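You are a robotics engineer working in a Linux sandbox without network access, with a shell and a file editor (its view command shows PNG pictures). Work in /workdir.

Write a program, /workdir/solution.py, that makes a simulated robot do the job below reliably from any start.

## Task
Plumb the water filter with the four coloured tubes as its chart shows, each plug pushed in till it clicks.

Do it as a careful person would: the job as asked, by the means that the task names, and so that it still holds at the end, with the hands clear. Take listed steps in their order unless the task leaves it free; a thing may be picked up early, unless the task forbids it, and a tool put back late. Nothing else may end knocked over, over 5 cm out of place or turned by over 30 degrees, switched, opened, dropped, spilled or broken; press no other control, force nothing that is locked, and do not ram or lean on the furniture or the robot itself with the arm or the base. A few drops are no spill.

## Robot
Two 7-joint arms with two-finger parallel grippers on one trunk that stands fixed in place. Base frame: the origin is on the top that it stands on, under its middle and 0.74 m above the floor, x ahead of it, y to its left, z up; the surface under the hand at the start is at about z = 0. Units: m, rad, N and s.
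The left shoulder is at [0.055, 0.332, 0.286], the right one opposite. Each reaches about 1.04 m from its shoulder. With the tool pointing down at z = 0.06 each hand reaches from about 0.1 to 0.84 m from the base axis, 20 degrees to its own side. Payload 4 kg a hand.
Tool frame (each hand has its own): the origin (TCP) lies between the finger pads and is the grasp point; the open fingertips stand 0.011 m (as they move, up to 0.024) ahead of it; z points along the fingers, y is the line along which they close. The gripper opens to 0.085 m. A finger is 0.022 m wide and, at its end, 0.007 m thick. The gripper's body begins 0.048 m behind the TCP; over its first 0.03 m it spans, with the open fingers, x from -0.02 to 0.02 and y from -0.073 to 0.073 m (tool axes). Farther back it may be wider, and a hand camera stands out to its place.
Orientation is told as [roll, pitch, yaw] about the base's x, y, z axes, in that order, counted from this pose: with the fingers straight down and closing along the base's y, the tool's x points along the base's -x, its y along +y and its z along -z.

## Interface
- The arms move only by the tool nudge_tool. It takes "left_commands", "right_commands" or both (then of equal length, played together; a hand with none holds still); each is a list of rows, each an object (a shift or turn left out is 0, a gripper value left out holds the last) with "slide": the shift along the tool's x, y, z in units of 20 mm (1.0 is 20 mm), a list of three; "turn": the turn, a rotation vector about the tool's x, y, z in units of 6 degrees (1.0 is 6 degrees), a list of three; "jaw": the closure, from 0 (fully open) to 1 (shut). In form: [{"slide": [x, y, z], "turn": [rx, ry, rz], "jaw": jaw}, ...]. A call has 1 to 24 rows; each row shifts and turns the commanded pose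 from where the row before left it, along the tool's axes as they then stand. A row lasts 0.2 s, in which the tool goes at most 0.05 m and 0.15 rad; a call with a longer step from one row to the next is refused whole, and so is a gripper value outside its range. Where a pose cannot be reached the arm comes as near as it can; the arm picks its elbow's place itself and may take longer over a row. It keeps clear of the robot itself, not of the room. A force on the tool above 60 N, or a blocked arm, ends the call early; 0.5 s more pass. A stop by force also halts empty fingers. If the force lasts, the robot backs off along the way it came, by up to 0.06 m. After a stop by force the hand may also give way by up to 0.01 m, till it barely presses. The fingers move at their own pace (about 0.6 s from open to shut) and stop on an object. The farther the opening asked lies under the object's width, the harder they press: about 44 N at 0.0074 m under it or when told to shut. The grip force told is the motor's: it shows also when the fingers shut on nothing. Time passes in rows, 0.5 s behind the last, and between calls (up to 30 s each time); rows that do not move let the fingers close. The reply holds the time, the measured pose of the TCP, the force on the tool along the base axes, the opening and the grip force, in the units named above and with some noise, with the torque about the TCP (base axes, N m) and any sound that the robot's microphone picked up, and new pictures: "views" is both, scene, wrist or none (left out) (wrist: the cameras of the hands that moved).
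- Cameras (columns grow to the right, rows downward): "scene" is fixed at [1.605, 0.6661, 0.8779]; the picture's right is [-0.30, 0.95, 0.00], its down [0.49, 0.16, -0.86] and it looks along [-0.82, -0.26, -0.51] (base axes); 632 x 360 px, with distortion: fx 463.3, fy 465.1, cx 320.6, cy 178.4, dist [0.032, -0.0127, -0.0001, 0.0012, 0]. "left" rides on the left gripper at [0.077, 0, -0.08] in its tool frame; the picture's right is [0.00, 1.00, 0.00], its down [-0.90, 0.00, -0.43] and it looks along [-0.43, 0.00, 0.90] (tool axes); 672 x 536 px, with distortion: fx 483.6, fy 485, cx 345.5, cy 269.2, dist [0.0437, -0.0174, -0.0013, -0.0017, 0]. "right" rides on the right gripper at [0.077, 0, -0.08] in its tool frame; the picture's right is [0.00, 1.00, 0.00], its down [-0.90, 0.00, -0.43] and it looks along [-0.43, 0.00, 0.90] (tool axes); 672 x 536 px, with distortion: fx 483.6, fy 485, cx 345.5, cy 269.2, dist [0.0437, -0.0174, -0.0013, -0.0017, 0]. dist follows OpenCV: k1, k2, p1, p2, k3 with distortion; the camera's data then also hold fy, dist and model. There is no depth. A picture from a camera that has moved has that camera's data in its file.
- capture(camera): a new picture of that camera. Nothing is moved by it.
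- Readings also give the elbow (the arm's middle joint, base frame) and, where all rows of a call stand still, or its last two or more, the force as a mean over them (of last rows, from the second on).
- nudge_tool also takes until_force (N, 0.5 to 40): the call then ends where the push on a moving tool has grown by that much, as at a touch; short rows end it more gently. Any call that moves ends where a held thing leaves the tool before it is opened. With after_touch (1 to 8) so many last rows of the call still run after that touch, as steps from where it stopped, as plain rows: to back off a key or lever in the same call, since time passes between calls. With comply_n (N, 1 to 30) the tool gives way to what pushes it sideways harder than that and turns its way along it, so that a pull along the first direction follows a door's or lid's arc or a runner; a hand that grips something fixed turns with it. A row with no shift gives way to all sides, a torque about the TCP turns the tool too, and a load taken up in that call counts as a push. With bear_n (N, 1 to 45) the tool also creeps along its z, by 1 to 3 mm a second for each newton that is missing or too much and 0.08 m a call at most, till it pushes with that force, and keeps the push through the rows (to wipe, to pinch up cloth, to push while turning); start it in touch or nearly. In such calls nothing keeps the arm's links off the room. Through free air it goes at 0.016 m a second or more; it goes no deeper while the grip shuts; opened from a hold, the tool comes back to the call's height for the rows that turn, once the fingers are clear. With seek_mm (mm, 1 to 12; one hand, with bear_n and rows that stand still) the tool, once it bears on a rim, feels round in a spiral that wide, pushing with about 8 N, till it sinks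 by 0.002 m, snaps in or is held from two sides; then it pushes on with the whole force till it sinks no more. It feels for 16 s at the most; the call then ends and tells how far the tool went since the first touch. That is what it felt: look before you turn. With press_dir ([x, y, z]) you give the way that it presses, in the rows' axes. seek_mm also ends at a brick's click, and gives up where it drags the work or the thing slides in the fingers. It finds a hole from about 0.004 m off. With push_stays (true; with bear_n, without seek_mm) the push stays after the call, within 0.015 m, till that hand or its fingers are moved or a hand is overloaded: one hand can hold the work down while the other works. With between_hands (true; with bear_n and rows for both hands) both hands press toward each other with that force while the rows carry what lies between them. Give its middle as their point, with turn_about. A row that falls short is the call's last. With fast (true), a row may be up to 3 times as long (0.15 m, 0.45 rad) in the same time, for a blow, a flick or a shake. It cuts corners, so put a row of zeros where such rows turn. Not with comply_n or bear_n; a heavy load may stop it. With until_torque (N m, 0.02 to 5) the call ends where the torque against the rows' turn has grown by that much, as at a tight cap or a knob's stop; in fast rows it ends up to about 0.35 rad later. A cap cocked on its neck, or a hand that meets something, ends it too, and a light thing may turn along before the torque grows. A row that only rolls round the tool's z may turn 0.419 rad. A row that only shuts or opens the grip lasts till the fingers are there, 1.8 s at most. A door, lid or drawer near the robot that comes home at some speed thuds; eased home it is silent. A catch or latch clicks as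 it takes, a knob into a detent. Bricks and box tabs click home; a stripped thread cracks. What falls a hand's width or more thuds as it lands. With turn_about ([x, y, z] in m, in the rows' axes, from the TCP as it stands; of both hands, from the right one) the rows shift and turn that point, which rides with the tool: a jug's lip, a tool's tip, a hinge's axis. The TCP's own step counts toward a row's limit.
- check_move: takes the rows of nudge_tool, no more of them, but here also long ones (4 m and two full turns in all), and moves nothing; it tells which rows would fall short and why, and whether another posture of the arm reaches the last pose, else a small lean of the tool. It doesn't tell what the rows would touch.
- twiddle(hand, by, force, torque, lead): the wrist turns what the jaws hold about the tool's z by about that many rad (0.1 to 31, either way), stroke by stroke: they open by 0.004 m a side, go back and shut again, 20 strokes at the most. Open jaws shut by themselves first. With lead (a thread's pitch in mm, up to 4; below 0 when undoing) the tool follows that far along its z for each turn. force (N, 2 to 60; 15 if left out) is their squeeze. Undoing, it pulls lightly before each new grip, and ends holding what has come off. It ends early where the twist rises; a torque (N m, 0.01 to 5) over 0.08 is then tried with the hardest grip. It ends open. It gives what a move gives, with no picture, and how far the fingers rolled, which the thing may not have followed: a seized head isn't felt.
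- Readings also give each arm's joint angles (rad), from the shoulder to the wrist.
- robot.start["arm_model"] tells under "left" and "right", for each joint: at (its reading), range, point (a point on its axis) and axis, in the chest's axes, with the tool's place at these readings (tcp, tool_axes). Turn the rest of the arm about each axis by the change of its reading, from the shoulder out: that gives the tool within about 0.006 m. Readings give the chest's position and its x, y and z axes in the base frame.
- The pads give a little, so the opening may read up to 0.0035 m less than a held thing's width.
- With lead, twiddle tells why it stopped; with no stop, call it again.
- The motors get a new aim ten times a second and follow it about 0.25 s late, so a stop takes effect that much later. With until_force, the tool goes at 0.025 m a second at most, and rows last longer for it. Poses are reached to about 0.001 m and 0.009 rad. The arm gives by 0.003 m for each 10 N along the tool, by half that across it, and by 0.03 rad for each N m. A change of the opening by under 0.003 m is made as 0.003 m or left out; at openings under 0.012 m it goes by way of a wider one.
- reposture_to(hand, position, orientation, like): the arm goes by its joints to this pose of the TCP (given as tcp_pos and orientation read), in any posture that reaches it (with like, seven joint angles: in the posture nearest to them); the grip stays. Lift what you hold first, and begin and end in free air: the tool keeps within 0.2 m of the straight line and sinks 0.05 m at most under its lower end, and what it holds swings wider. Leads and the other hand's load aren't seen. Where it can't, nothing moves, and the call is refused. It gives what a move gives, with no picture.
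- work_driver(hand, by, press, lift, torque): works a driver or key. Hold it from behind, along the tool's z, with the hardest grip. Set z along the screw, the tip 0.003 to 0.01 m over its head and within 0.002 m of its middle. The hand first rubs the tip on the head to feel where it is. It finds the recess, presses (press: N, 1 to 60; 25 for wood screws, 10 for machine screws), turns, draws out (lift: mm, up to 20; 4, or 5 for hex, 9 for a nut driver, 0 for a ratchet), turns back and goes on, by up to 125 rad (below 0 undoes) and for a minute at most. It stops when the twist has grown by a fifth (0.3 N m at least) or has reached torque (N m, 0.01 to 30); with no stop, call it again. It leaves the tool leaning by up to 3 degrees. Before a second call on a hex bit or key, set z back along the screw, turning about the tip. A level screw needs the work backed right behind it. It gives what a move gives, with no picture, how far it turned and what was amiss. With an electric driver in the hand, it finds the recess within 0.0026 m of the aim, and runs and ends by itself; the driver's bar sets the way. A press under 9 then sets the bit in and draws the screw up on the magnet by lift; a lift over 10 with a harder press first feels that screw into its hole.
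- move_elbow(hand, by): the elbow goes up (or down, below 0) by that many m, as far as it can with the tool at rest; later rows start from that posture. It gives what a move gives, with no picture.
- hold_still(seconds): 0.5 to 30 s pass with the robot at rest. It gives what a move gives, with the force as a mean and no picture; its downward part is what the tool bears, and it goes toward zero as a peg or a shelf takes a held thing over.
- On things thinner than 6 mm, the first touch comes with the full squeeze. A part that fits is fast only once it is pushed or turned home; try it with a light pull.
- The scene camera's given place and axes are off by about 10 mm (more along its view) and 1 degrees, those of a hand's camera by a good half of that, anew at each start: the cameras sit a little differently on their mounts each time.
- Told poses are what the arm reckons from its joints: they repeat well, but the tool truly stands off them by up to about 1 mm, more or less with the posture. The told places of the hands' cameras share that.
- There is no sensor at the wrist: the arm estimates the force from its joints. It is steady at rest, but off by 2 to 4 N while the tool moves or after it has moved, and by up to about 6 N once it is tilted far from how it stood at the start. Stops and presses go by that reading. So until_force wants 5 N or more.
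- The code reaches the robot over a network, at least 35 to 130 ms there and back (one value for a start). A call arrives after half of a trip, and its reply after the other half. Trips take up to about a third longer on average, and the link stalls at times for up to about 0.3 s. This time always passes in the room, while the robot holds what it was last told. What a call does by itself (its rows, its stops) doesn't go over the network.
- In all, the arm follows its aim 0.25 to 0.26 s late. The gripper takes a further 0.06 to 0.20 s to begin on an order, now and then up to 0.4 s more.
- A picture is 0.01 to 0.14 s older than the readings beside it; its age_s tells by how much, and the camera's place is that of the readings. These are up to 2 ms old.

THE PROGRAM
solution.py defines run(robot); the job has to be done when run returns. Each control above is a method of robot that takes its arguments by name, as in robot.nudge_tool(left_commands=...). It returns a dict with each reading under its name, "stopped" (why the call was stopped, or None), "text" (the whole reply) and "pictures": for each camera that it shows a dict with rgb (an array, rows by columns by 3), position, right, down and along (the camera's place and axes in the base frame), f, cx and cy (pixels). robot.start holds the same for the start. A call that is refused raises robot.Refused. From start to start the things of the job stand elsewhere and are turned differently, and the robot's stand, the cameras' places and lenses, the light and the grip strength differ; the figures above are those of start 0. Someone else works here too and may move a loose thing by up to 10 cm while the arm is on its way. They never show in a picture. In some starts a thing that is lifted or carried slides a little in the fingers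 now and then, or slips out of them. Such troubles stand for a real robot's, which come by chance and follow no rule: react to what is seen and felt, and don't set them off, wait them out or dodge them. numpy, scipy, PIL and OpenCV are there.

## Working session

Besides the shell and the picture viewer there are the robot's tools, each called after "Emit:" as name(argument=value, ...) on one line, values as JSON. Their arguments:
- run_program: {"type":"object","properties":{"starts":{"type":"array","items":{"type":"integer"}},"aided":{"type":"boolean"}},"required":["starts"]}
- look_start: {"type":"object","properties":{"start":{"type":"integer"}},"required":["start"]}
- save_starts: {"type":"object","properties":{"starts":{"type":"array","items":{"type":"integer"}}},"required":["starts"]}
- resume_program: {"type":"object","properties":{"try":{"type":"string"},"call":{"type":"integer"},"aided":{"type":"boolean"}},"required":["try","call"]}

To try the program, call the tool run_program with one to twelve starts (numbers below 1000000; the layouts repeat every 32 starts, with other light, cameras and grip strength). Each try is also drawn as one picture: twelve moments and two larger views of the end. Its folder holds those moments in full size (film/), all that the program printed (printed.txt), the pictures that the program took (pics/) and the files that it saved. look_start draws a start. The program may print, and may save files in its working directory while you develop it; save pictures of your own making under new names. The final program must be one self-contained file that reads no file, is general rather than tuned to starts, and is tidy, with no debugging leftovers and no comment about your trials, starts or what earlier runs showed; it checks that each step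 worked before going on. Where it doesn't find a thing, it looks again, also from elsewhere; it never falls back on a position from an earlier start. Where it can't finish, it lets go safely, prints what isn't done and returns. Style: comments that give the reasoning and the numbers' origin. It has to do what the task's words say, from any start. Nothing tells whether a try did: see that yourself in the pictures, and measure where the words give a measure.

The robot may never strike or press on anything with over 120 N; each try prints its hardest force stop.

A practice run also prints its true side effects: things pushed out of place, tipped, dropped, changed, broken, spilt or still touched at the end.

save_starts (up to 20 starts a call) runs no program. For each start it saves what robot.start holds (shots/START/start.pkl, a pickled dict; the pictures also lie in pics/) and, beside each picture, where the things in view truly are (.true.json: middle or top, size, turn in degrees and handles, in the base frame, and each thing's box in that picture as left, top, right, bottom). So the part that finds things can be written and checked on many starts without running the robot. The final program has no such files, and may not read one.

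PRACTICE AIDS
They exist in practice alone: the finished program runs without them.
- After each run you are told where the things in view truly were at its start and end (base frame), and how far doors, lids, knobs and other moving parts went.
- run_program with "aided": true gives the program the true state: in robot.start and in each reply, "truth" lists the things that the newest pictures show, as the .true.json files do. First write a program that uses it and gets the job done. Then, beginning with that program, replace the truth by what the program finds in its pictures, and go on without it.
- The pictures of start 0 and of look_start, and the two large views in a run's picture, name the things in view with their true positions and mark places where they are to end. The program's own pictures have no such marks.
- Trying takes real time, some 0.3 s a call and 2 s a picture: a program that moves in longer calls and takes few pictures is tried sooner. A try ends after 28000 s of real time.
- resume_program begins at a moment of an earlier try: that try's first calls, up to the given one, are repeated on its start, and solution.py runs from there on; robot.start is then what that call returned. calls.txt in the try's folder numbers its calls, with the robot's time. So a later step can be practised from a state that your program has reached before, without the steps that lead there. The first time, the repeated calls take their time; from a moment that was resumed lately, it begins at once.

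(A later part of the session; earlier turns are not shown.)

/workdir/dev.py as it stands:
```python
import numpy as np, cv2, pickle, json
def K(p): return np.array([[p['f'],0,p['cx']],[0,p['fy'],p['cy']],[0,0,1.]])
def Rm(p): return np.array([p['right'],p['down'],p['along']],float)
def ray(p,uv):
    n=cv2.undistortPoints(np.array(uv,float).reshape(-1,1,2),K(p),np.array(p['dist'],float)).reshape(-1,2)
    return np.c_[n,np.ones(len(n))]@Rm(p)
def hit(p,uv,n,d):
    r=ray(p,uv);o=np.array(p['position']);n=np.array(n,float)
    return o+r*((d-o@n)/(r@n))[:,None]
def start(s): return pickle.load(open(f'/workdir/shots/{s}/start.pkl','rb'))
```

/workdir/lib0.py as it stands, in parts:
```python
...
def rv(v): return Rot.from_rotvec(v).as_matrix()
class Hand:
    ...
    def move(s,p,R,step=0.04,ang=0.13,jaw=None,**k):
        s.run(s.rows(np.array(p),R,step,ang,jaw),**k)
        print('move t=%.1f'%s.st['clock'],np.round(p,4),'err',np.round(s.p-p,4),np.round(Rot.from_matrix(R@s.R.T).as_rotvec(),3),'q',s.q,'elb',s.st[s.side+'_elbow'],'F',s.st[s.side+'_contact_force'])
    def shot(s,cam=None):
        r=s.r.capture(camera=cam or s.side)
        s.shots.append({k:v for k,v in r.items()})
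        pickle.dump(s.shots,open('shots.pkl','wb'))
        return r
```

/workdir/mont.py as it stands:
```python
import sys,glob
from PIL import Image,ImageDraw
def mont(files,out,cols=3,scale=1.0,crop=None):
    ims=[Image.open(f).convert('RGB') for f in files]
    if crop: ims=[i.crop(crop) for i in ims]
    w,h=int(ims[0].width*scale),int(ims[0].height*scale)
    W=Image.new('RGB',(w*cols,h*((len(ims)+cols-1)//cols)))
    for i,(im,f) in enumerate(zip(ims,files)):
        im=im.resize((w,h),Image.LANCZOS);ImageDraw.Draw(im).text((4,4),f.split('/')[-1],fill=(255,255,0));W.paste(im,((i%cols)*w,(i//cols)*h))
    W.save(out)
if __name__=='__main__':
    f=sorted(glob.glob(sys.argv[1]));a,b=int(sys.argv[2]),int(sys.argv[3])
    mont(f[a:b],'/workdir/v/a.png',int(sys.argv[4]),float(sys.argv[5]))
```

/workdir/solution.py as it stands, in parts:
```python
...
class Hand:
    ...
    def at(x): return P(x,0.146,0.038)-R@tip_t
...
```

View /workdir/v/a.png

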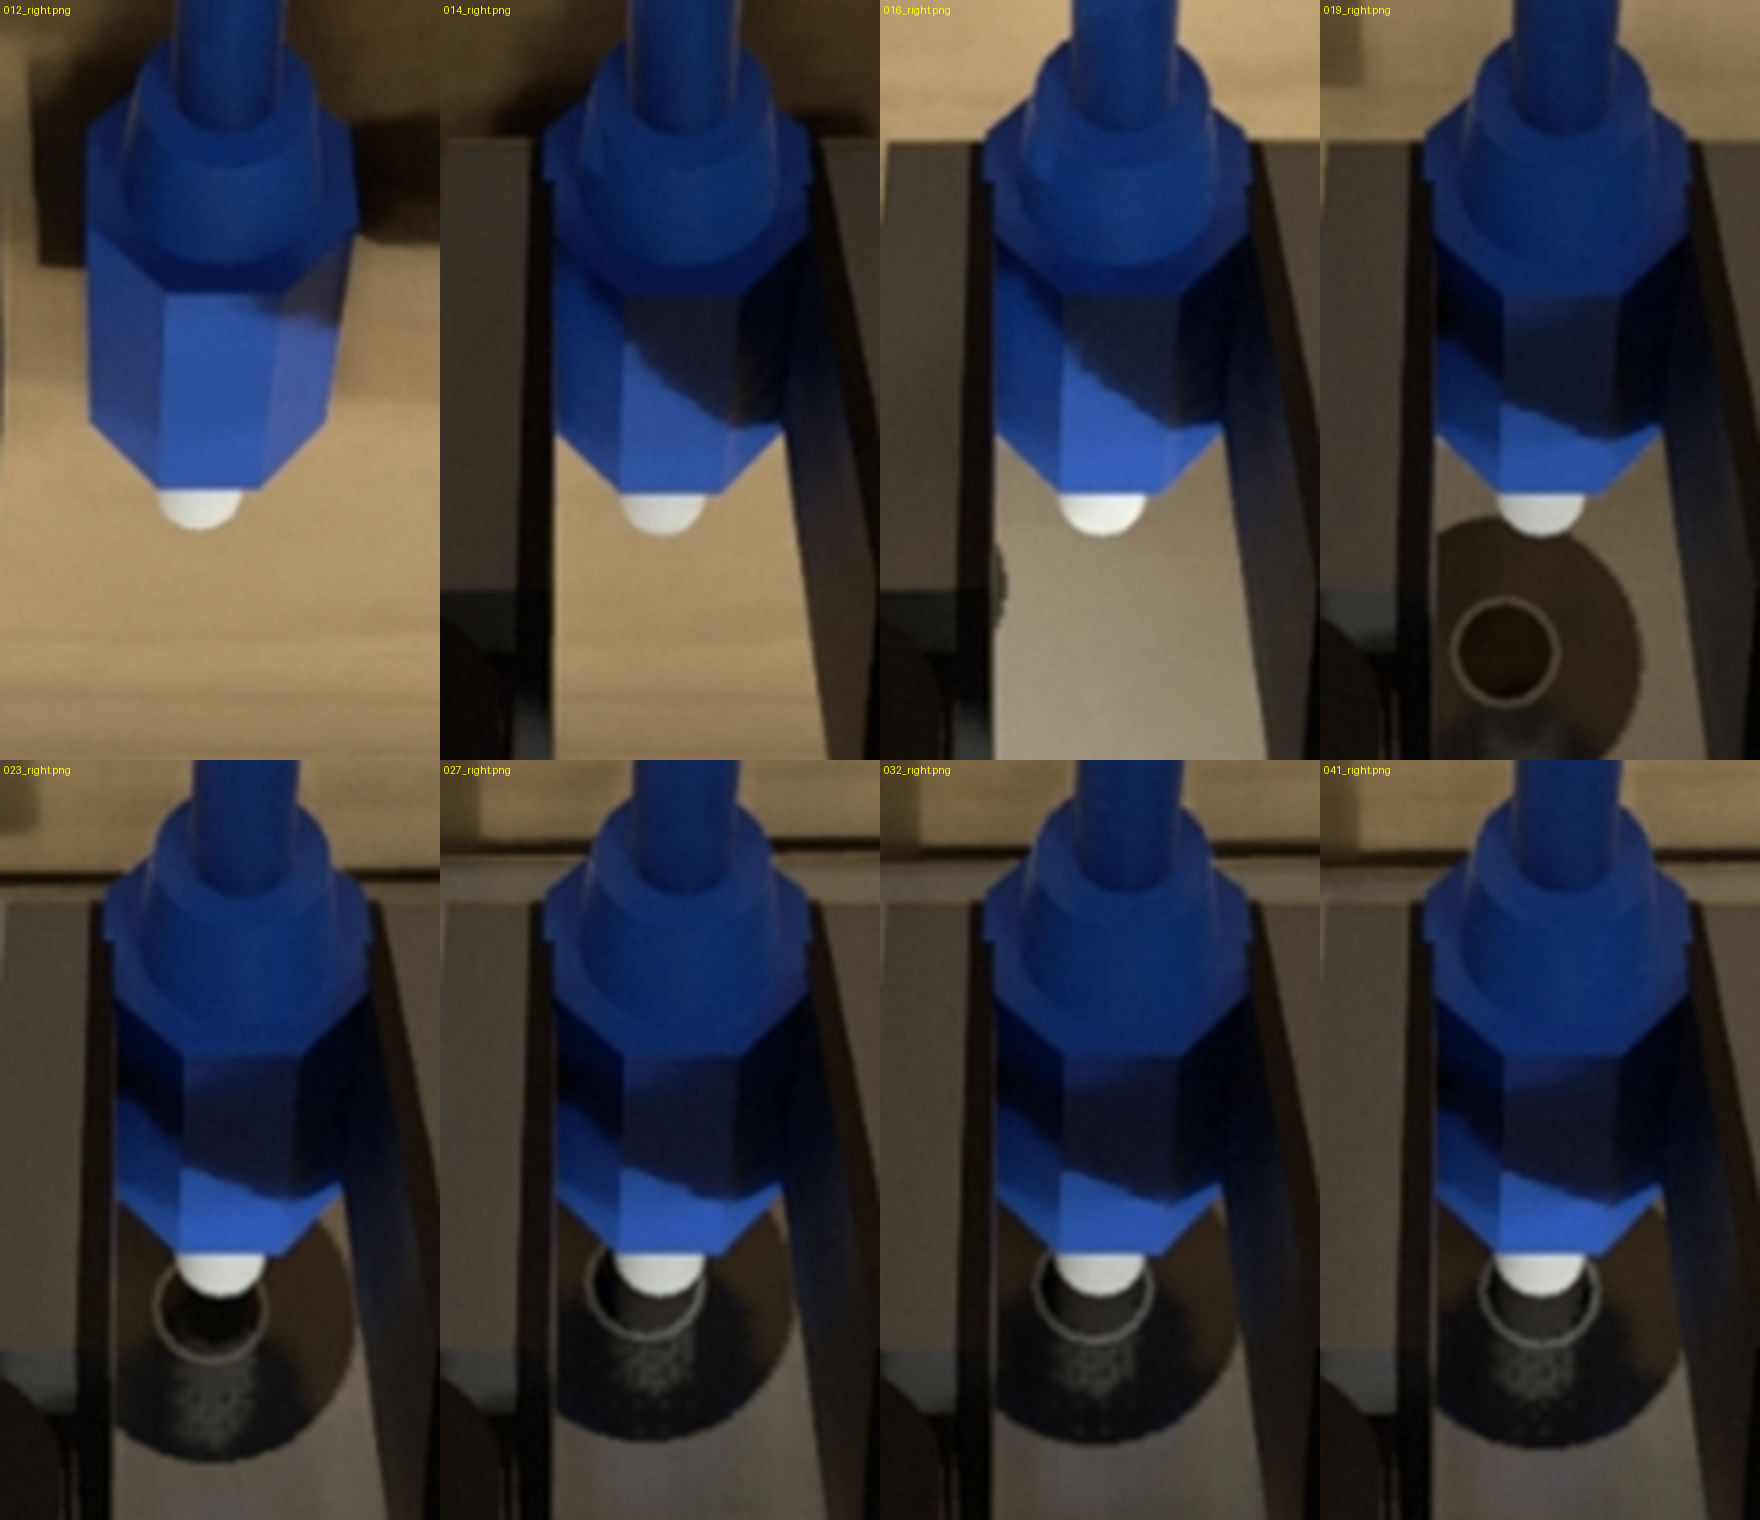

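```bash
cd /workdir; sed -n 15,24p runs/004_start16/calls.txt; cat lib0.py > solution.py; cat >> solution.py <<'E'
def run(robot):
    h=Hand(robot,'right')
    o=np.array([0.5425,-0.4506,0]);F=rv([0,0,np.radians(-135.35)]);W,U,Z=F.T
    def P(x,y,z): return o+F@[x,y,z]
    def T(tilt,yaw=0,roll=0):
        R=np.c_[W,np.cross(-Z,W),-Z]
        return rv(Z*np.radians(yaw))@rv(W*np.radians(roll))@rv(U*np.radians(tilt))@R
    def jaw(w): return 1-w/0.085
    def say(t): print(t,'t',h.st['clock'],'tcp',np.round((h.p-o)@F,4),'F',np.round(np.array(h.st['right_contact_force'])@F,1),'w',h.st['right_width'],h.st['right_gripper_force'],h.st['stopped'],{k:v for k,v in h.st.items() if 'sound' in k})
    R=T(20,0)
    say('start')
    h.run([{},{}],bear_n=20,seek_mm=4,press_dir=list(R.T@-W)); say('seek'); print(h.st['text']); print(h.st.keys()); h.shot()
    for i in range(8):
        h.run([{'slide':list(R.T@(-W)*0.15)},{},{}]); say('in %d'%i)
        if 'click' in h.st['text']: print(h.st['text'])
        if np.array(h.st['right_contact_force'])@W>30: break
    h.shot()
    for i in range(14):
        h.run([{'slide':list(R.T@(W)*0.15)},{},{}]); say('out %d'%i)
        if np.array(h.st['right_contact_force'])@W<-8: break
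    h.run([{'jaw':jaw(0.03)}]); say('open'); h.shot()
    h.move(h.p-0.06*R[:,2],R); h.shot()
    h.move(P(0.15,0.1,0.2),T(-10)); h.shot()
    h.move(P(0.03,0.146,0.2)+0.06*W,T(-20)); h.shot()
E
```

```text
15 15.4 s nudge_tool
16 16.3 s nudge_tool
17 16.4 s capture
18 17.3 s nudge_tool
19 18.1 s nudge_tool
20 18.2 s capture
21 19.4 s nudge_tool
22 20.5 s nudge_tool
23 21.7 s nudge_tool
24 21.8 s capture
```

Emit:
resume_program(try="runs/004_start16", call=19)

```text
start 16: the program ran to its end; ended at 49 s after 28 calls; force stops 0; side effects: none; picture: runs/005_start16/film.png
truly, at the start (base frame, m): red tube middle [0.467, -0.626, 0.004]; red tube plug middle [0.497, -0.511, 0.008], turned -34.0 degrees; red tube plug middle [0.563, -0.555, 0.008], turned -34.0 degrees; yellow tube middle [0.315, -0.432, 0.004]; yellow tube plug middle [0.323, -0.313, 0.008], turned -23.0 degrees; yellow tube plug middle [0.396, -0.345, 0.008], turned -23.0 degrees; green tube middle [0.402, -0.748, 0.003]; green tube plug middle [0.439, -0.634, 0.008], turned -38.0 degrees; green tube plug middle [0.504, -0.684, 0.008], turned -38.0 degrees; blue tube middle [0.343, -0.571, 0.004]; blue tube plug middle [0.381, -0.458, 0.008], turned -38.0 degrees; blue tube plug middle [0.444, -0.507, 0.008], turned -38.0 degrees
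truly, at the end (base frame, m): red tube middle [0.467, -0.626, 0.004]; red tube plug middle [0.497, -0.511, 0.008], turned -34.0 degrees; red tube plug middle [0.563, -0.555, 0.008], turned -34.0 degrees; yellow tube middle [0.315, -0.432, 0.004]; yellow tube plug middle [0.323, -0.313, 0.008], turned -23.0 degrees; yellow tube plug middle [0.396, -0.345, 0.008], turned -23.0 degrees; green tube middle [0.404, -0.747, 0.003]; green tube plug middle [0.452, -0.639, 0.008], turned -45.0 degrees; green tube plug middle [0.504, -0.684, 0.008], turned -37.0 degrees; blue tube middle [0.496, -0.622, 0.021]; blue tube plug middle [0.422, -0.497, 0.008], turned 4.0 degrees; blue tube plug middle [0.64, -0.559, 0.04], turned -45.0 degrees; chrome dome cover middle [0.776, -0.79, 0.016], turned -45.0 degrees; new cartridge middle [0.725, -0.868, 0.039], turned -45.0 degrees; worn cartridge middle [0.853, -0.755, 0.039], turned -45.0 degrees
entation', 'left_contact_force', 'left_mean force', 'left_torque', 'left_width', 'left_gripper_force', 'left_joint angles', 'left_elbow', 'right_tcp_pos', 'right_orientation', 'right_contact_force', 'right_mean force', 'right_torque', 'right_width', 'right_gripper_force', 'right_joint angles', 'right_elbow', "right joints allow a turn about the tool's z of", 'the right tool went since the first touch', 'chest position', 'chest axes', 'stopped in row 2 (right hand)', 'pictures'])
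in 0 t 25.1 tcp [0.0238 0.1472 0.0609] F [ 5.9 -0.5  1.3] w 0.0156 36.8 None {}
in 1 t 26.2 tcp [0.0237 0.1472 0.0609] F [ 9.6 -1.4  2.1] w 0.0156 36.7 None {}
in 2 t 27.4 tcp [0.0236 0.1473 0.061 ] F [14.6 -4.   3.7] w 0.0156 37.2 None {}
in 3 t 28.6 tcp [0.0234 0.1474 0.061 ] F [18.6 -5.4  5.5] w 0.0156 36.9 None {}
in 4 t 29.7 tcp [0.0233 0.1474 0.0609] F [21.8 -6.1  6.3] w 0.0156 36.9 None {}
in 5 t 30.9 tcp [0.0229 0.1473 0.0609] F [25.1 -7.1  7.1] w 0.0156 36.7 None {}
in 6 t 32.1 tcp [0.0224 0.1474 0.0607] F [27.1 -8.5  7.9] w 0.0156 36.7 None {}
in 7 t 33.2 tcp [0.0178 0.1474 0.0602] F [24.  -8.   7.5] w 0.0156 36.7 None {}
out 0 t 34.5 tcp [0.0179 0.1473 0.0601] F [19.6 -6.   6. ] w 0.0156 37.0 None {}
out 1 t 35.7 tcp [0.0179 0.1473 0.06  ] F [16.4 -5.2  5.1] w 0.0156 36.6 None {}
out 2 t 36.9 tcp [0.0179 0.1473 0.0599] F [12.8 -3.8  2.9] w 0.0156 36.4 None {}
out 3 t 38.1 tcp [0.018  0.1473 0.0599] F [ 9.3 -3.   2. ] w 0.0156 36.4 None {}
out 4 t 39.2 tcp [0.0181 0.1473 0.0598] F [ 5.9 -1.7  1.1] w 0.0156 36.8 None {}
out 5 t 40.4 tcp [0.0182 0.1472 0.0597] F [ 1.3  1.1 -1.3] w 0.0156 36.3 None {}
out 6 t 41.6 tcp [0.0182 0.1472 0.0594] F [-2.6  2.  -2.5] w 0.0156 36.9 None {}
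out 7 t 42.7 tcp [0.0183 0.1471 0.0594] F [-5.9  4.3 -4.9] w 0.0156 36.7 None {}
out 8 t 43.9 tcp [0.019  0.1471 0.0593] F [-8.7  4.  -5.9] w 0.0156 36.8 None {}
open t 45.3 tcp [0.0188 0.1473 0.0596] F [1.6 0.2 0.8] w 0.0304 0.1 None {}
move t=46.5 [ 0.618 -0.583  0.116] err [-0.0051 -0.0048  0.0018] [-0.002 -0.01   0.003] q [-0.775  0.867 -0.332  1.253 -0.103  0.977 -1.747] elb [0.284, -0.558, 0.559] F [-1.3, -1.2, 1.3]
move t=48.0 [ 0.5061 -0.6272  0.2   ] err [-0.0001 -0.001  -0.0003] [ 0.002  0.005 -0.002] q [-0.546  0.656 -0.091  1.292  0.232  1.253 -1.967] elb [0.276, -0.468, 0.6191] F [0.4, -0.5, 1.3]
move t=49.0 [ 0.5811 -0.6177  0.2   ] err [-0.0008  0.      0.0002] [-0.     0.    -0.001] q [-0.347  0.883 -0.005  0.887  0.318  1.531 -2.056] elb [0.3639, -0.4459, 0.553] F [0.3, -0.6, 0.5]
```

```bash
cd /workdir; grep -v '^left_\|^chest' runs/005_start16/printed.txt | head -22; grep -n -i 'click\|sound\|heard' runs/005_start16/printed.txt; ls runs/005_start16/pics;  python3 mont.py 'runs/005_start16/pics/*right.png' 0 13 4 0.7
```

```text
start t 18.1 tcp [0.0424 0.1463 0.0576] F [ 0.3 -1.  -1.5] w 0.0156 37.4 None {}
STOP stopped in row 2 (right hand): it sank and bears again, or is held from two sides; the commanded pose is now the measured one
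seek t 23.8 tcp [0.0238 0.1472 0.0608] F [ 2.4  0.4 -0.2] w 0.0156 36.5 stopped in row 2 (right hand): it sank and bears again, or is held from two sides; the commanded pose is now the measured one {}
clock: 23.8
right_tcp_pos: [0.629, -0.572, 0.0608]
right_orientation: [0.014, -0.298, 0.773]
right_contact_force: [-1.4, -2.0, -0.2]
right_mean force: [-6.23, -5.23, 0.46]
right_torque: [0.22, -0.13, -0.04]
right_width: 0.0156
right_gripper_force: 36.5
right_joint angles: [-0.703, 0.956, -0.312, 1.251, -0.049, 0.89, -1.808]
right_elbow: [0.3179, -0.5559, 0.53]
right joints allow a turn about the tool's z of: [1.745, -5.585]
the right tool went since the first touch: [0.0096, 0.0088, 0.0041]
stopped in row 2 (right hand): it sank and bears again, or is held from two sides; the commanded pose is now the measured one
dict_keys(['stopped', 'text', 'clock', 'left_tcp_pos', 'left_orientation', 'left_contact_force', 'left_mean force', 'left_torque', 'left_width', 'left_gripper_force', 'left_joint angles', 'left_elbow', 'right_tcp_pos', 'right_orientation', 'right_contact_force', 'right_mean force', 'right_torque', 'right_width', 'right_gripper_force', 'right_joint angles', 'right_elbow', "right joints allow a turn about the tool's z of", 'the right tool went since the first touch', 'chest position', 'chest axes', 'stopped in row 2 (right hand)', 'pictures'])
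in 0 t 25.1 tcp [0.0238 0.1472 0.0609] F [ 5.9 -0.5  1.3] w 0.0156 36.8 None {}
in 1 t 26.2 tcp [0.0237 0.1472 0.0609] F [ 9.6 -1.4  2.1] w 0.0156 36.7 None {}
in 2 t 27.4 tcp [0.0236 0.1473 0.061 ] F [14.6 -4.   3.7] w 0.0156 37.2 None {}
in 3 t 28.6 tcp [0.0234 0.1474 0.061 ] F [18.6 -5.4  5.5] w 0.0156 36.9 None {}
in 4 t 29.7 tcp [0.0233 0.1474 0.0609] F [21.8 -6.1  6.3] w 0.0156 36.9 None {}
026_right.json
026_right.png
036_right.json
036_right.png
049_right.json
049_right.png
051_right.json
051_right.png
054_right.json
054_right.png
056_right.json
056_right.png
```

View /workdir/v/a.png

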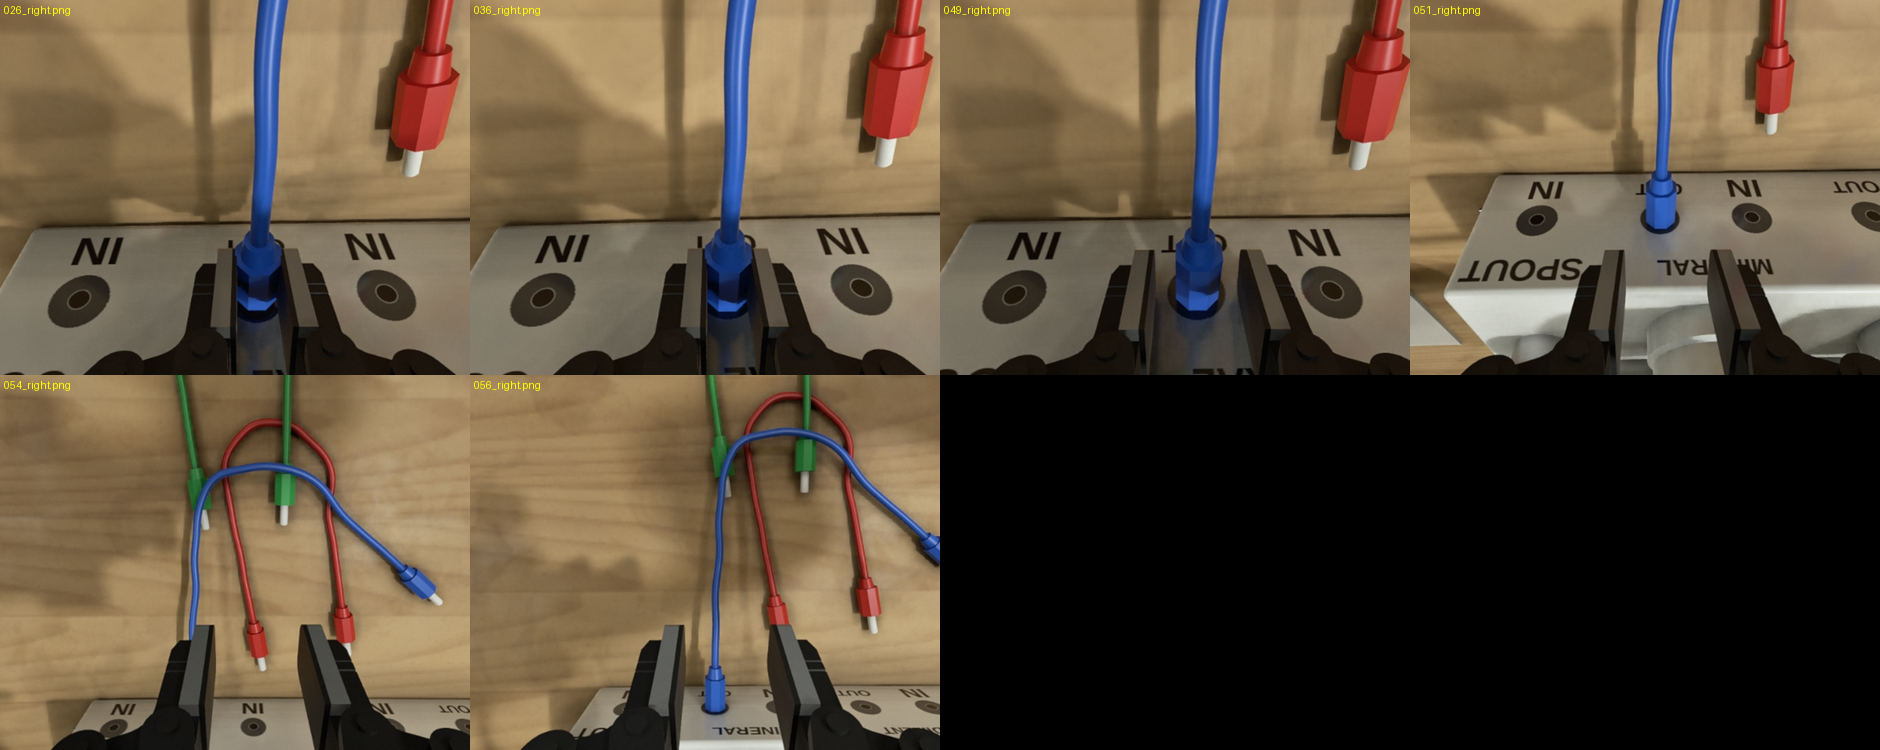

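```bash
cd /workdir; cat lib0.py > solution.py; cat >> solution.py <<'E'
def run(robot):
    h=Hand(robot,'right')
    o=np.array([0.5425,-0.4506,0]);F=rv([0,0,np.radians(-135.35)]);W,U,Z=F.T
    def P(x,y,z): return o+F@[x,y,z]
    def T(tilt,yaw=0,roll=0):
        R=np.c_[W,np.cross(-Z,W),-Z]
        return rv(Z*np.radians(yaw))@rv(W*np.radians(roll))@rv(U*np.radians(tilt))@R
    def jaw(w): return 1-w/0.085
    def say(t): print(t,'t',h.st['clock'],'tcp',np.round((h.p-o)@F,4),np.round(np.degrees(Rot.from_matrix(h.R@R.T).as_rotvec()@F),1),'F',np.round(np.array(h.st['right_contact_force'])@F,1),'w',h.st['right_width'],[l for l in h.st['text'].split('\n') if not l.startswith(('left_','right_','chest','clock','right joints'))])
    R=T(20,0)
    say('start')
    h.run([{},{}],bear_n=36,seek_mm=4,press_dir=list(R.T@-W)); say('seek'); h.shot()
    for i in range(8):
        h.run([{'slide':list(R.T@(-W)*0.25)},{},{}]); say('in %d'%i)
        if np.array(h.st['right_contact_force'])@W>38: break
    h.shot()
    for i in range(24):
        h.run([{'slide':list(R.T@(W)*0.2)},{},{}]); say('out %d'%i)
        if np.array(h.st['right_contact_force'])@W<-25: break
    h.run([{'jaw':jaw(0.03)}]); say('open'); h.shot()
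E
```

```text
(no output)
```

Emit:
resume_program(try="runs/004_start16", call=19)

```text
start 16: the program ran to its end; ended at 62 s after 36 calls; force stops 0; side effects: none; picture: runs/006_start16/film.png
truly, at the start (base frame, m): red tube middle [0.467, -0.626, 0.004]; red tube plug middle [0.497, -0.511, 0.008], turned -34.0 degrees; red tube plug middle [0.563, -0.555, 0.008], turned -34.0 degrees; yellow tube middle [0.315, -0.432, 0.004]; yellow tube plug middle [0.323, -0.313, 0.008], turned -23.0 degrees; yellow tube plug middle [0.396, -0.345, 0.008], turned -23.0 degrees; green tube middle [0.402, -0.748, 0.003]; green tube plug middle [0.439, -0.634, 0.008], turned -38.0 degrees; green tube plug middle [0.504, -0.684, 0.008], turned -38.0 degrees; blue tube middle [0.343, -0.571, 0.004]; blue tube plug middle [0.381, -0.458, 0.008], turned -38.0 degrees; blue tube plug middle [0.444, -0.507, 0.008], turned -38.0 degrees
truly, at the end (base frame, m): red tube middle [0.467, -0.626, 0.004]; red tube plug middle [0.497, -0.511, 0.008], turned -34.0 degrees; red tube plug middle [0.563, -0.555, 0.008], turned -34.0 degrees; yellow tube middle [0.315, -0.432, 0.004]; yellow tube plug middle [0.323, -0.313, 0.008], turned -23.0 degrees; yellow tube plug middle [0.396, -0.345, 0.008], turned -23.0 degrees; green tube middle [0.405, -0.746, 0.003]; green tube plug middle [0.453, -0.638, 0.008], turned -44.0 degrees; green tube plug middle [0.504, -0.684, 0.008], turned -37.0 degrees; blue tube middle [0.47, -0.641, 0.014]; blue tube plug middle [0.478, -0.505, 0.008], turned -21.0 degrees; blue tube plug middle [0.596, -0.603, 0.009], turned -51.0 degrees; chrome dome cover middle [0.776, -0.79, 0.016], turned -45.0 degrees;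 new cartridge middle [0.725, -0.868, 0.039], turned -45.0 degrees; worn cartridge middle [0.853, -0.755, 0.039], turned -45.0 degrees
 4 t 30.0 tcp [0.0171 0.1476 0.0602] [-1.8 -5.7 -0.2] F [27.4 -9.2  8.2] w 0.0156 ['heard: snap']
in 5 t 31.1 tcp [0.0169 0.1476 0.0602] [-2.  -5.9 -0.2] F [ 33.1 -11.2   9.5] w 0.0156 []
in 6 t 32.3 tcp [0.0167 0.1477 0.0603] [-2.2 -6.4 -0.3] F [ 40.2 -13.8  13.4] w 0.0156 []
out 0 t 33.6 tcp [0.0168 0.1477 0.0602] [-2.1 -6.2 -0.2] F [ 35.4 -12.6  11.7] w 0.0156 []
out 1 t 34.8 tcp [0.0168 0.1477 0.0602] [-2.1 -6.  -0.1] F [ 29.8 -10.5   8.9] w 0.0156 []
out 2 t 35.9 tcp [0.0169 0.1476 0.0601] [-1.8 -5.8 -0.1] F [25.2 -8.   7.4] w 0.0156 []
out 3 t 37.1 tcp [0.0171 0.1476 0.06  ] [-1.7 -5.6 -0.1] F [19.8 -6.4  4.6] w 0.0156 []
out 4 t 38.3 tcp [0.0171 0.1475 0.0599] [-1.6 -5.3 -0.1] F [14.3 -4.9  3.6] w 0.0156 []
out 5 t 39.5 tcp [0.0172 0.1475 0.0598] [-1.4 -5.1 -0. ] F [ 8.9 -1.1  0.7] w 0.0156 []
out 6 t 40.6 tcp [0.0173 0.1473 0.0596] [-1.3 -4.8 -0.1] F [ 3.7  0.2 -0.6] w 0.0156 []
out 7 t 41.8 tcp [0.0176 0.1473 0.0595] [-1.2 -4.4 -0.1] F [-1.7  1.3 -2.4] w 0.0156 []
out 8 t 43.0 tcp [0.0177 0.1471 0.0594] [-0.9 -4.2 -0.2] F [-6.7  3.5 -5.3] w 0.0156 []
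out 9 t 44.1 tcp [0.0203 0.1471 0.0592] [-0.9 -4.1 -0.2] F [-10.4   4.   -5.3] w 0.0156 []
out 10 t 45.3 tcp [0.0318 0.1473 0.0598] [-1.3 -4.8 -0.1] F [-0.2 -0.5 -5.7] w 0.0156 ['heard: pop']
out 11 t 46.5 tcp [0.0359 0.1475 0.062 ] [-1.2 -4.4 -0.1] F [0.1 0.  0. ] w 0.0156 []
out 12 t 47.6 tcp [0.0403 0.1472 0.0625] [-1.3 -4.4 -0.1] F [ 1.1 -0.8 -0.1] w 0.0156 []
out 13 t 48.8 tcp [0.0444 0.1473 0.0631] [-1.3 -4.4 -0.1] F [ 0.9  0.8 -1.4] w 0.0156 []
out 14 t 50.0 tcp [0.0481 0.1473 0.0632] [-1.3 -4.4 -0.1] F [ 0.6  1.2 -0.5] w 0.0156 []
out 15 t 51.2 tcp [0.0523 0.1474 0.0637] [-1.3 -4.4 -0.1] F [ 2.3  0.2 -0.6] w 0.0156 []
out 16 t 52.4 tcp [0.0562 0.1478 0.0636] [-1.3 -4.4 -0.1] F [ 1.6  0.9 -0.2] w 0.0156 []
out 17 t 53.6 tcp [0.0601 0.1472 0.0645] [-1.3 -4.4 -0.1] F [-0.6  0.1 -0.5] w 0.0156 []
out 18 t 54.8 tcp [0.0643 0.1466 0.0643] [-1.3 -4.4 -0. ] F [ 0.3 -1.4  0.7] w 0.0156 []
out 19 t 56.0 tcp [0.0686 0.1471 0.0643] [-1.3 -4.4 -0.1] F [-0.4  0.1 -0.7] w 0.0156 []
out 20 t 57.1 tcp [0.0721 0.1473 0.0654] [-1.3 -4.4 -0.1] F [ 0.3 -0.4  0.9] w 0.0156 []
out 21 t 58.3 tcp [0.0764 0.1466 0.0654] [-1.3 -4.4 -0.1] F [0.4 0.4 0.5] w 0.0156 []
out 22 t 59.5 tcp [0.0805 0.1476 0.0659] [-1.3 -4.4 -0.1] F [-0.8  1.5 -0.6] w 0.0156 []
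out 23 t 60.7 tcp [0.0845 0.1472 0.0658] [-1.3 -4.4 -0.1] F [0.2 0.6 0.5] w 0.0156 []
open t 61.6 tcp [0.0845 0.1472 0.0658] [-1.3 -4.4 -0.1] F [0.3 0.6 0.8] w 0.0304 []
```

```bash
cd /workdir; cat runs/006_start16/printed.txt
```

```text
start t 18.1 tcp [0.0424 0.1463 0.0576] [ 0.   0.1 -0.2] F [ 0.3 -1.  -1.5] w 0.0156 []
STOP stopped in row 2 (right hand): it sank and bears again, or is held from two sides; the commanded pose is now the measured one
seek t 24.0 tcp [0.0226 0.1472 0.0606] [-1.2 -4.4 -0.1] F [ 2.1  0.3 -0.8] w 0.0156 ['the right tool went since the first touch: [0.0106, 0.0096, 0.0039]', 'stopped in row 2 (right hand): it sank and bears again, or is held from two sides; the commanded pose is now the measured one']
in 0 t 25.3 tcp [0.0225 0.1473 0.0607] [-1.4 -4.6 -0.2] F [ 8.4 -2.4  1.6] w 0.0156 []
in 1 t 26.4 tcp [0.0224 0.1474 0.0608] [-1.6 -4.8 -0.2] F [14.1 -4.2  4.5] w 0.0156 []
in 2 t 27.6 tcp [0.0222 0.1474 0.0609] [-1.7 -5.1 -0.2] F [21.1 -5.5  5.6] w 0.0156 []
in 3 t 28.8 tcp [0.0218 0.1474 0.0611] [-1.8 -5.5 -0.3] F [28.1 -8.3  7.6] w 0.0156 []
in 4 t 30.0 tcp [0.0171 0.1476 0.0602] [-1.8 -5.7 -0.2] F [27.4 -9.2  8.2] w 0.0156 ['heard: snap']
in 5 t 31.1 tcp [0.0169 0.1476 0.0602] [-2.  -5.9 -0.2] F [ 33.1 -11.2   9.5] w 0.0156 []
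in 6 t 32.3 tcp [0.0167 0.1477 0.0603] [-2.2 -6.4 -0.3] F [ 40.2 -13.8  13.4] w 0.0156 []
out 0 t 33.6 tcp [0.0168 0.1477 0.0602] [-2.1 -6.2 -0.2] F [ 35.4 -12.6  11.7] w 0.0156 []
out 1 t 34.8 tcp [0.0168 0.1477 0.0602] [-2.1 -6.  -0.1] F [ 29.8 -10.5   8.9] w 0.0156 []
out 2 t 35.9 tcp [0.0169 0.1476 0.0601] [-1.8 -5.8 -0.1] F [25.2 -8.   7.4] w 0.0156 []
out 3 t 37.1 tcp [0.0171 0.1476 0.06  ] [-1.7 -5.6 -0.1] F [19.8 -6.4  4.6] w 0.0156 []
out 4 t 38.3 tcp [0.0171 0.1475 0.0599] [-1.6 -5.3 -0.1] F [14.3 -4.9  3.6] w 0.0156 []
out 5 t 39.5 tcp [0.0172 0.1475 0.0598] [-1.4 -5.1 -0. ] F [ 8.9 -1.1  0.7] w 0.0156 []
out 6 t 40.6 tcp [0.0173 0.1473 0.0596] [-1.3 -4.8 -0.1] F [ 3.7  0.2 -0.6] w 0.0156 []
out 7 t 41.8 tcp [0.0176 0.1473 0.0595] [-1.2 -4.4 -0.1] F [-1.7  1.3 -2.4] w 0.0156 []
out 8 t 43.0 tcp [0.0177 0.1471 0.0594] [-0.9 -4.2 -0.2] F [-6.7  3.5 -5.3] w 0.0156 []
out 9 t 44.1 tcp [0.0203 0.1471 0.0592] [-0.9 -4.1 -0.2] F [-10.4   4.   -5.3] w 0.0156 []
out 10 t 45.3 tcp [0.0318 0.1473 0.0598] [-1.3 -4.8 -0.1] F [-0.2 -0.5 -5.7] w 0.0156 ['heard: pop']
out 11 t 46.5 tcp [0.0359 0.1475 0.062 ] [-1.2 -4.4 -0.1] F [0.1 0.  0. ] w 0.0156 []
out 12 t 47.6 tcp [0.0403 0.1472 0.0625] [-1.3 -4.4 -0.1] F [ 1.1 -0.8 -0.1] w 0.0156 []
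out 13 t 48.8 tcp [0.0444 0.1473 0.0631] [-1.3 -4.4 -0.1] F [ 0.9  0.8 -1.4] w 0.0156 []
out 14 t 50.0 tcp [0.0481 0.1473 0.0632] [-1.3 -4.4 -0.1] F [ 0.6  1.2 -0.5] w 0.0156 []
out 15 t 51.2 tcp [0.0523 0.1474 0.0637] [-1.3 -4.4 -0.1] F [ 2.3  0.2 -0.6] w 0.0156 []
out 16 t 52.4 tcp [0.0562 0.1478 0.0636] [-1.3 -4.4 -0.1] F [ 1.6  0.9 -0.2] w 0.0156 []
out 17 t 53.6 tcp [0.0601 0.1472 0.0645] [-1.3 -4.4 -0.1] F [-0.6  0.1 -0.5] w 0.0156 []
out 18 t 54.8 tcp [0.0643 0.1466 0.0643] [-1.3 -4.4 -0. ] F [ 0.3 -1.4  0.7] w 0.0156 []
out 19 t 56.0 tcp [0.0686 0.1471 0.0643] [-1.3 -4.4 -0.1] F [-0.4  0.1 -0.7] w 0.0156 []
out 20 t 57.1 tcp [0.0721 0.1473 0.0654] [-1.3 -4.4 -0.1] F [ 0.3 -0.4  0.9] w 0.0156 []
out 21 t 58.3 tcp [0.0764 0.1466 0.0654] [-1.3 -4.4 -0.1] F [0.4 0.4 0.5] w 0.0156 []
out 22 t 59.5 tcp [0.0805 0.1476 0.0659] [-1.3 -4.4 -0.1] F [-0.8  1.5 -0.6] w 0.0156 []
out 23 t 60.7 tcp [0.0845 0.1472 0.0658] [-1.3 -4.4 -0.1] F [0.2 0.6 0.5] w 0.0156 []
open t 61.6 tcp [0.0845 0.1472 0.0658] [-1.3 -4.4 -0.1] F [0.3 0.6 0.8] w 0.0304 []
```

```bash
cd /workdir; cat > kin.py <<'E'
import numpy as np
from scipy.spatial.transform import Rotation as Rot
def rv(v): return Rot.from_rotvec(v).as_matrix()
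class Arm:
    def __init__(s,st,side):
        m=st['arm_model'][side];c=np.array(st['chest position'])
        s.at=np.array(m['at']);s.rng=np.array(m['range']);s.pt=np.array(m['point'])+c;s.ax=np.array(m['axis']);s.ax/=np.linalg.norm(s.ax,axis=1)[:,None]
        s.tcp=np.array(m['tcp'])+c;s.R=Rot.from_matrix(np.array(m['tool_axes']).T).as_matrix()
    def fk(s,q):
        R=np.eye(3);t=np.zeros(3);P=[];A=[]
        for i in range(7):
            P.append(R@s.pt[i]+t);A.append(R@s.ax[i])
            r=rv(s.ax[i]*(q[i]-s.at[i]));t=t+R@(s.pt[i]-r@s.pt[i]);R=R@r
        return R@s.tcp+t,R@s.R,np.array(P),np.array(A)
    def jac(s,q):
        p,R,P,A=s.fk(q);return p,R,np.r_[np.cross(A,p-P).T,A.T]
    def follow(s,q,p1,R1,n=30,w=np.ones(7)):
        p0,R0,_=s.jac(q);dw=Rot.from_matrix(R1@R0.T).as_rotvec();q=q.copy()
        for k in list(range(1,n+1))+[n,n]:
            pt=p0+(p1-p0)*k/n;Rt=rv(dw*k/n)@R0
            p,R,J=s.jac(q);e=np.r_[pt-p,Rot.from_matrix(Rt@R.T).as_rotvec()]
            q+=w*(np.linalg.pinv(J*w)@e)
        return q
E
python3 -c "
from kin import *
from dev import *
import re
np.set_printoptions(precision=3,suppress=True,linewidth=160)
a=Arm(start(16),'right');q=a.at
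for f in ('003','004'):
  q=a.at
  for l in open(f'runs/{f}_start16/printed.txt'):
    if l.startswith('move'):
        q1=np.array(list(map(float,re.search(r' q \[(.*?)\]',l).group(1).split())))
        p,R,_,_=a.fk(q1)
        qq=a.follow(q,p,R);print(p,q1,qq-q1);q=q1
"
```

```text
[ 0.287 -0.438  0.45 ] [-0.674 -0.138 -0.178  1.525 -0.028  1.749 -2.655] [-0.002 -0.    -0.002 -0.    -0.     0.     0.   ]
[ 0.324 -0.474  0.35 ] [-0.62  -0.017 -0.119  1.738  0.003  1.426 -1.873] [-0.011  0.    -0.01  -0.    -0.    -0.     0.   ]
[ 0.392 -0.547  0.351] [-0.979  0.251  0.143  1.669 -0.702  1.503 -1.105] [-0.015  0.    -0.019 -0.001  0.003 -0.003 -0.004]
[ 0.393 -0.544  0.351] [-1.136  0.386  0.136  1.756 -0.929  1.646 -0.84 ] [-0.003 -0.    -0.005 -0.     0.001 -0.001 -0.001]
[ 0.393 -0.547  0.2  ] [-0.737  0.333  0.148  1.901 -0.482  0.991 -1.213] [ 0.018  0.     0.024  0.001 -0.008  0.004  0.008]
[ 0.429 -0.511  0.2  ] [-0.033  0.452  0.37   1.7    0.086  1.133 -2.046] [-0.072 -0.007 -0.105 -0.003  0.047  0.005 -0.048]
[ 0.353 -0.348  0.08 ] [-0.806  0.447 -0.522  2.498 -0.808  0.129 -1.227] [ 0.074 -0.019  0.098  0.003 -0.194  0.038  0.199]
[ 0.437 -0.434  0.079] [-0.672  0.532 -0.182  2.149 -0.592  0.442 -1.323] [-0.009  0.001 -0.012 -0.     0.012 -0.003 -0.012]
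[ 0.52  -0.52   0.081] [-0.689  0.623 -0.154  1.939 -0.576  0.396 -1.253] [-0.007  0.001 -0.01  -0.     0.014 -0.003 -0.012]
[ 0.589 -0.592  0.08 ] [-0.665  0.771 -0.065  1.587 -0.483  0.609 -1.342] [ 0.01  -0.001  0.016  0.    -0.018  0.004  0.014]
[ 0.463 -0.546  0.199] [-0.773  0.541 -0.106  1.555 -0.284  1.19  -1.054] [-0.012  0.001 -0.018 -0.001  0.009 -0.002 -0.008]
[ 0.463 -0.548  0.2  ] [-0.618  0.333  0.086  1.895 -0.456  0.759 -1.894] [ 0.012 -0.     0.015  0.    -0.007  0.002  0.007]
[ 0.365 -0.556  0.3  ] [-0.744  0.195 -0.127  1.667  0.028  1.285 -1.747] [-0.022  0.001 -0.028 -0.001  0.006  0.    -0.006]
[ 0.41  -0.485  0.04 ] [-0.489  0.614 -0.096  2.066  0.124  0.464 -2.061] [-0.002  0.    -0.003 -0.     0.003  0.    -0.003]
[ 0.409 -0.485  0.023] [-0.48   0.654 -0.082  2.075  0.124  0.415 -2.059] [-0.003  0.    -0.004 -0.     0.007  0.    -0.006]
[ 0.407 -0.485  0.061] [-0.492  0.562 -0.094  2.061  0.103  0.52  -2.035] [-0.006  0.001 -0.008 -0.     0.009  0.    -0.009]
[ 0.435 -0.518  0.067] [-1.052  0.695 -0.48   1.948 -0.094  0.564 -1.491] [-0.007  0.003 -0.011 -0.     0.014 -0.001 -0.013]
[ 0.437 -0.518  0.034] [-1.047  0.777 -0.478  1.958 -0.051  0.48  -1.496] [ 0.01  -0.004  0.015  0.    -0.025  0.001  0.023]
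[ 0.436 -0.517  0.028] [-1.037  0.784 -0.468  1.97  -0.047  0.452 -1.496] [-0.001  0.    -0.001 -0.     0.002 -0.    -0.002]
[ 0.436 -0.518  0.088] [-1.068  0.653 -0.501  1.934 -0.096  0.618 -1.496] [-0.008  0.003 -0.013 -0.     0.014 -0.001 -0.013]
[ 0.589 -0.61   0.088] [-0.853  0.897 -0.363  1.318 -0.082  0.902 -1.689] [-0.003  0.001 -0.007 -0.     0.007 -0.    -0.005]
[ 0.604 -0.595  0.057] [-0.82   0.948 -0.375  1.33  -0.049  0.827 -1.719] [ 0.011 -0.004  0.021  0.001 -0.024  0.001  0.017]
[ 0.616 -0.585  0.058] [-0.792  0.956 -0.37   1.307 -0.059  0.836 -1.745] [-0.001  0.    -0.002 -0.     0.003 -0.    -0.002]
[ 0.615 -0.584  0.058] [-0.792  0.955 -0.37   1.309 -0.059  0.836 -1.745] [-0.  0. -0. -0.  0. -0. -0.]
[ 0.61  -0.589  0.114] [-0.801  0.869 -0.361  1.281 -0.091  0.946 -1.742] [-0.01   0.004 -0.021 -0.001  0.021 -0.001 -0.014]
[ 0.505 -0.629  0.199] [-0.562  0.66  -0.117  1.29   0.248  1.257 -1.974] [ 0.003 -0.     0.006  0.    -0.004 -0.001  0.003]
```

Emit:
save_starts(starts=[32,33,34,35,36,37,38,39,40,41,42,43,44,45,46,47,48,49,50,51])

```text
shots/32: start.pkl, pics/000_scene.true.json, pics/000_right.true.json, pics/000_left.true.json
shots/33: start.pkl, pics/000_scene.true.json, pics/000_right.true.json, pics/000_left.true.json
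shots/34: start.pkl, pics/000_scene.true.json, pics/000_right.true.json, pics/000_left.true.json
shots/35: start.pkl, pics/000_scene.true.json, pics/000_right.true.json, pics/000_left.true.json
shots/36: start.pkl, pics/000_scene.true.json, pics/000_right.true.json, pics/000_left.true.json
shots/37: start.pkl, pics/000_scene.true.json, pics/000_right.true.json, pics/000_left.true.json
shots/38: start.pkl, pics/000_scene.true.json, pics/000_right.true.json, pics/000_left.true.json
shots/39: start.pkl, pics/000_scene.true.json, pics/000_right.true.json, pics/000_left.true.json
shots/40: start.pkl, pics/000_scene.true.json, pics/000_right.true.json, pics/000_left.true.json
shots/41: start.pkl, pics/000_scene.true.json, pics/000_right.true.json, pics/000_left.true.json
shots/42: start.pkl, pics/000_scene.true.json, pics/000_right.true.json, pics/000_left.true.json
shots/43: start.pkl, pics/000_scene.true.json, pics/000_right.true.json, pics/000_left.true.json
shots/44: start.pkl, pics/000_scene.true.json, pics/000_right.true.json, pics/000_left.true.json
shots/45: start.pkl, pics/000_scene.true.json, pics/000_right.true.json, pics/000_left.true.json
shots/46: start.pkl, pics/000_scene.true.json, pics/000_right.true.json, pics/000_left.true.json
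shots/47: start.pkl, pics/000_scene.true.json, pics/000_right.true.json, pics/000_left.true.json
shots/48: start.pkl, pics/000_scene.true.json, pics/000_right.true.json, pics/000_left.true.json
shots/49: start.pkl, pics/000_scene.true.json, pics/000_right.true.json, pics/000_left.true.json
shots/50: start.pkl, pics/000_scene.true.json, pics/000_right.true.json, pics/000_left.true.json
shots/51: start.pkl, pics/000_scene.true.json, pics/000_right.true.json, pics/000_left.true.json
```

Emit:
save_starts(starts=[52,53,54,55,56,57,58,59,60,61,62,63,65,75,77,91,97,107,109,123])

```text
shots/52: start.pkl, pics/000_scene.true.json, pics/000_right.true.json, pics/000_left.true.json
shots/53: start.pkl, pics/000_scene.true.json, pics/000_right.true.json, pics/000_left.true.json
shots/54: start.pkl, pics/000_scene.true.json, pics/000_right.true.json, pics/000_left.true.json
shots/55: start.pkl, pics/000_scene.true.json, pics/000_right.true.json, pics/000_left.true.json
shots/56: start.pkl, pics/000_scene.true.json, pics/000_right.true.json, pics/000_left.true.json
shots/57: start.pkl, pics/000_scene.true.json, pics/000_right.true.json, pics/000_left.true.json
shots/58: start.pkl, pics/000_scene.true.json, pics/000_right.true.json, pics/000_left.true.json
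shots/59: start.pkl, pics/000_scene.true.json, pics/000_right.true.json, pics/000_left.true.json
shots/60: start.pkl, pics/000_scene.true.json, pics/000_right.true.json, pics/000_left.true.json
shots/61: start.pkl, pics/000_scene.true.json, pics/000_right.true.json, pics/000_left.true.json
shots/62: start.pkl, pics/000_scene.true.json, pics/000_right.true.json, pics/000_left.true.json
shots/63: start.pkl, pics/000_scene.true.json, pics/000_right.true.json, pics/000_left.true.json
shots/65: start.pkl, pics/000_scene.true.json, pics/000_right.true.json, pics/000_left.true.json
shots/75: start.pkl, pics/000_scene.true.json, pics/000_right.true.json, pics/000_left.true.json
shots/77: start.pkl, pics/000_scene.true.json, pics/000_right.true.json, pics/000_left.true.json
shots/91: start.pkl, pics/000_scene.true.json, pics/000_right.true.json, pics/000_left.true.json
shots/97: start.pkl, pics/000_scene.true.json, pics/000_right.true.json, pics/000_left.true.json
shots/107: start.pkl, pics/000_scene.true.json, pics/000_right.true.json, pics/000_left.true.json
shots/109: start.pkl, pics/000_scene.true.json, pics/000_right.true.json, pics/000_left.true.json
shots/123: start.pkl, pics/000_scene.true.json, pics/000_right.true.json, pics/000_left.true.json
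```

```bash
cd /workdir; python3 -c "
from PIL import Image, ImageDraw
L=list(range(32,64))+[65,75,77,91,97,107,109,123]
W=Image.new('RGB',(379*5,216*8))
for i,s in enumerate(L):
    im=Image.open(f'shots/{s}/pics/000_scene.png').convert('RGB').resize((379,216),Image.LANCZOS)
    ImageDraw.Draw(im).text((5,5),str(s),fill=(255,255,0))
    W.paste(im,((i%5)*379,(i//5)*216))
W.save('v/a.png')
from dev import *
for s in (0,32,1,33,65,97,16,48):
    d=start(s);p=d['pictures'];print(s,d['left_tcp_pos'],p['scene']['position'],p['scene']['f'],p['left']['f'],p['left']['cx'],p['left']['dist'],json.load(open(f'shots/{s}/pics/000_scene.true.json'))['things'][1]['centre'])
"
```

```text
0 [0.2699, 0.3726, 0.5111] [1.605  0.6661 0.8779] 463.3 483.6 345.5 [ 0.0437 -0.0174 -0.0013 -0.0017  0.    ] [0.63, 0.399, 0.008]
32 [0.2553, 0.2764, 0.5225] [ 0.3317 -0.4927  0.6607] 443.5 483.6 345.5 [ 0.0437 -0.0174 -0.0013 -0.0017  0.    ] [0.63, 0.399, 0.008]
1 [0.2595, 0.3797, 0.4599] [ 0.2811 -0.5055  0.4941] 420.3 483.6 345.5 [ 0.0437 -0.0174 -0.0013 -0.0017  0.    ] [0.557, 0.363, 0.008]
33 [0.2637, 0.3775, 0.5028] [1.1798 0.3968 0.9228] 324.4 483.6 345.5 [ 0.0437 -0.0174 -0.0013 -0.0017  0.    ] [0.556, 0.364, 0.008]
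65 [0.2547, 0.2773, 0.5007] [ 0.4971 -0.3547  0.9265] 408.6 483.6 345.5 [ 0.0437 -0.0174 -0.0013 -0.0017  0.    ] [0.557, 0.363, 0.008]
97 [0.2715, 0.3711, 0.5047] [1.599  0.2889 0.9762] 477.7 483.6 345.5 [ 0.0437 -0.0174 -0.0013 -0.0017  0.    ] [0.557, 0.363, 0.008]
16 [0.3755, -0.0234, 0.4597] [ 0.4566 -1.5537  0.931 ] 477.7 483.6 345.5 [ 0.0437 -0.0174 -0.0013 -0.0017  0.    ] [0.497, -0.511, 0.008]
48 [0.3712, -0.0601, 0.4599] [ 0.4    -1.0424  0.9962] 327.9 483.6 345.5 [ 0.0437 -0.0174 -0.0013 -0.0017  0.    ] [0.497, -0.511, 0.008]
```

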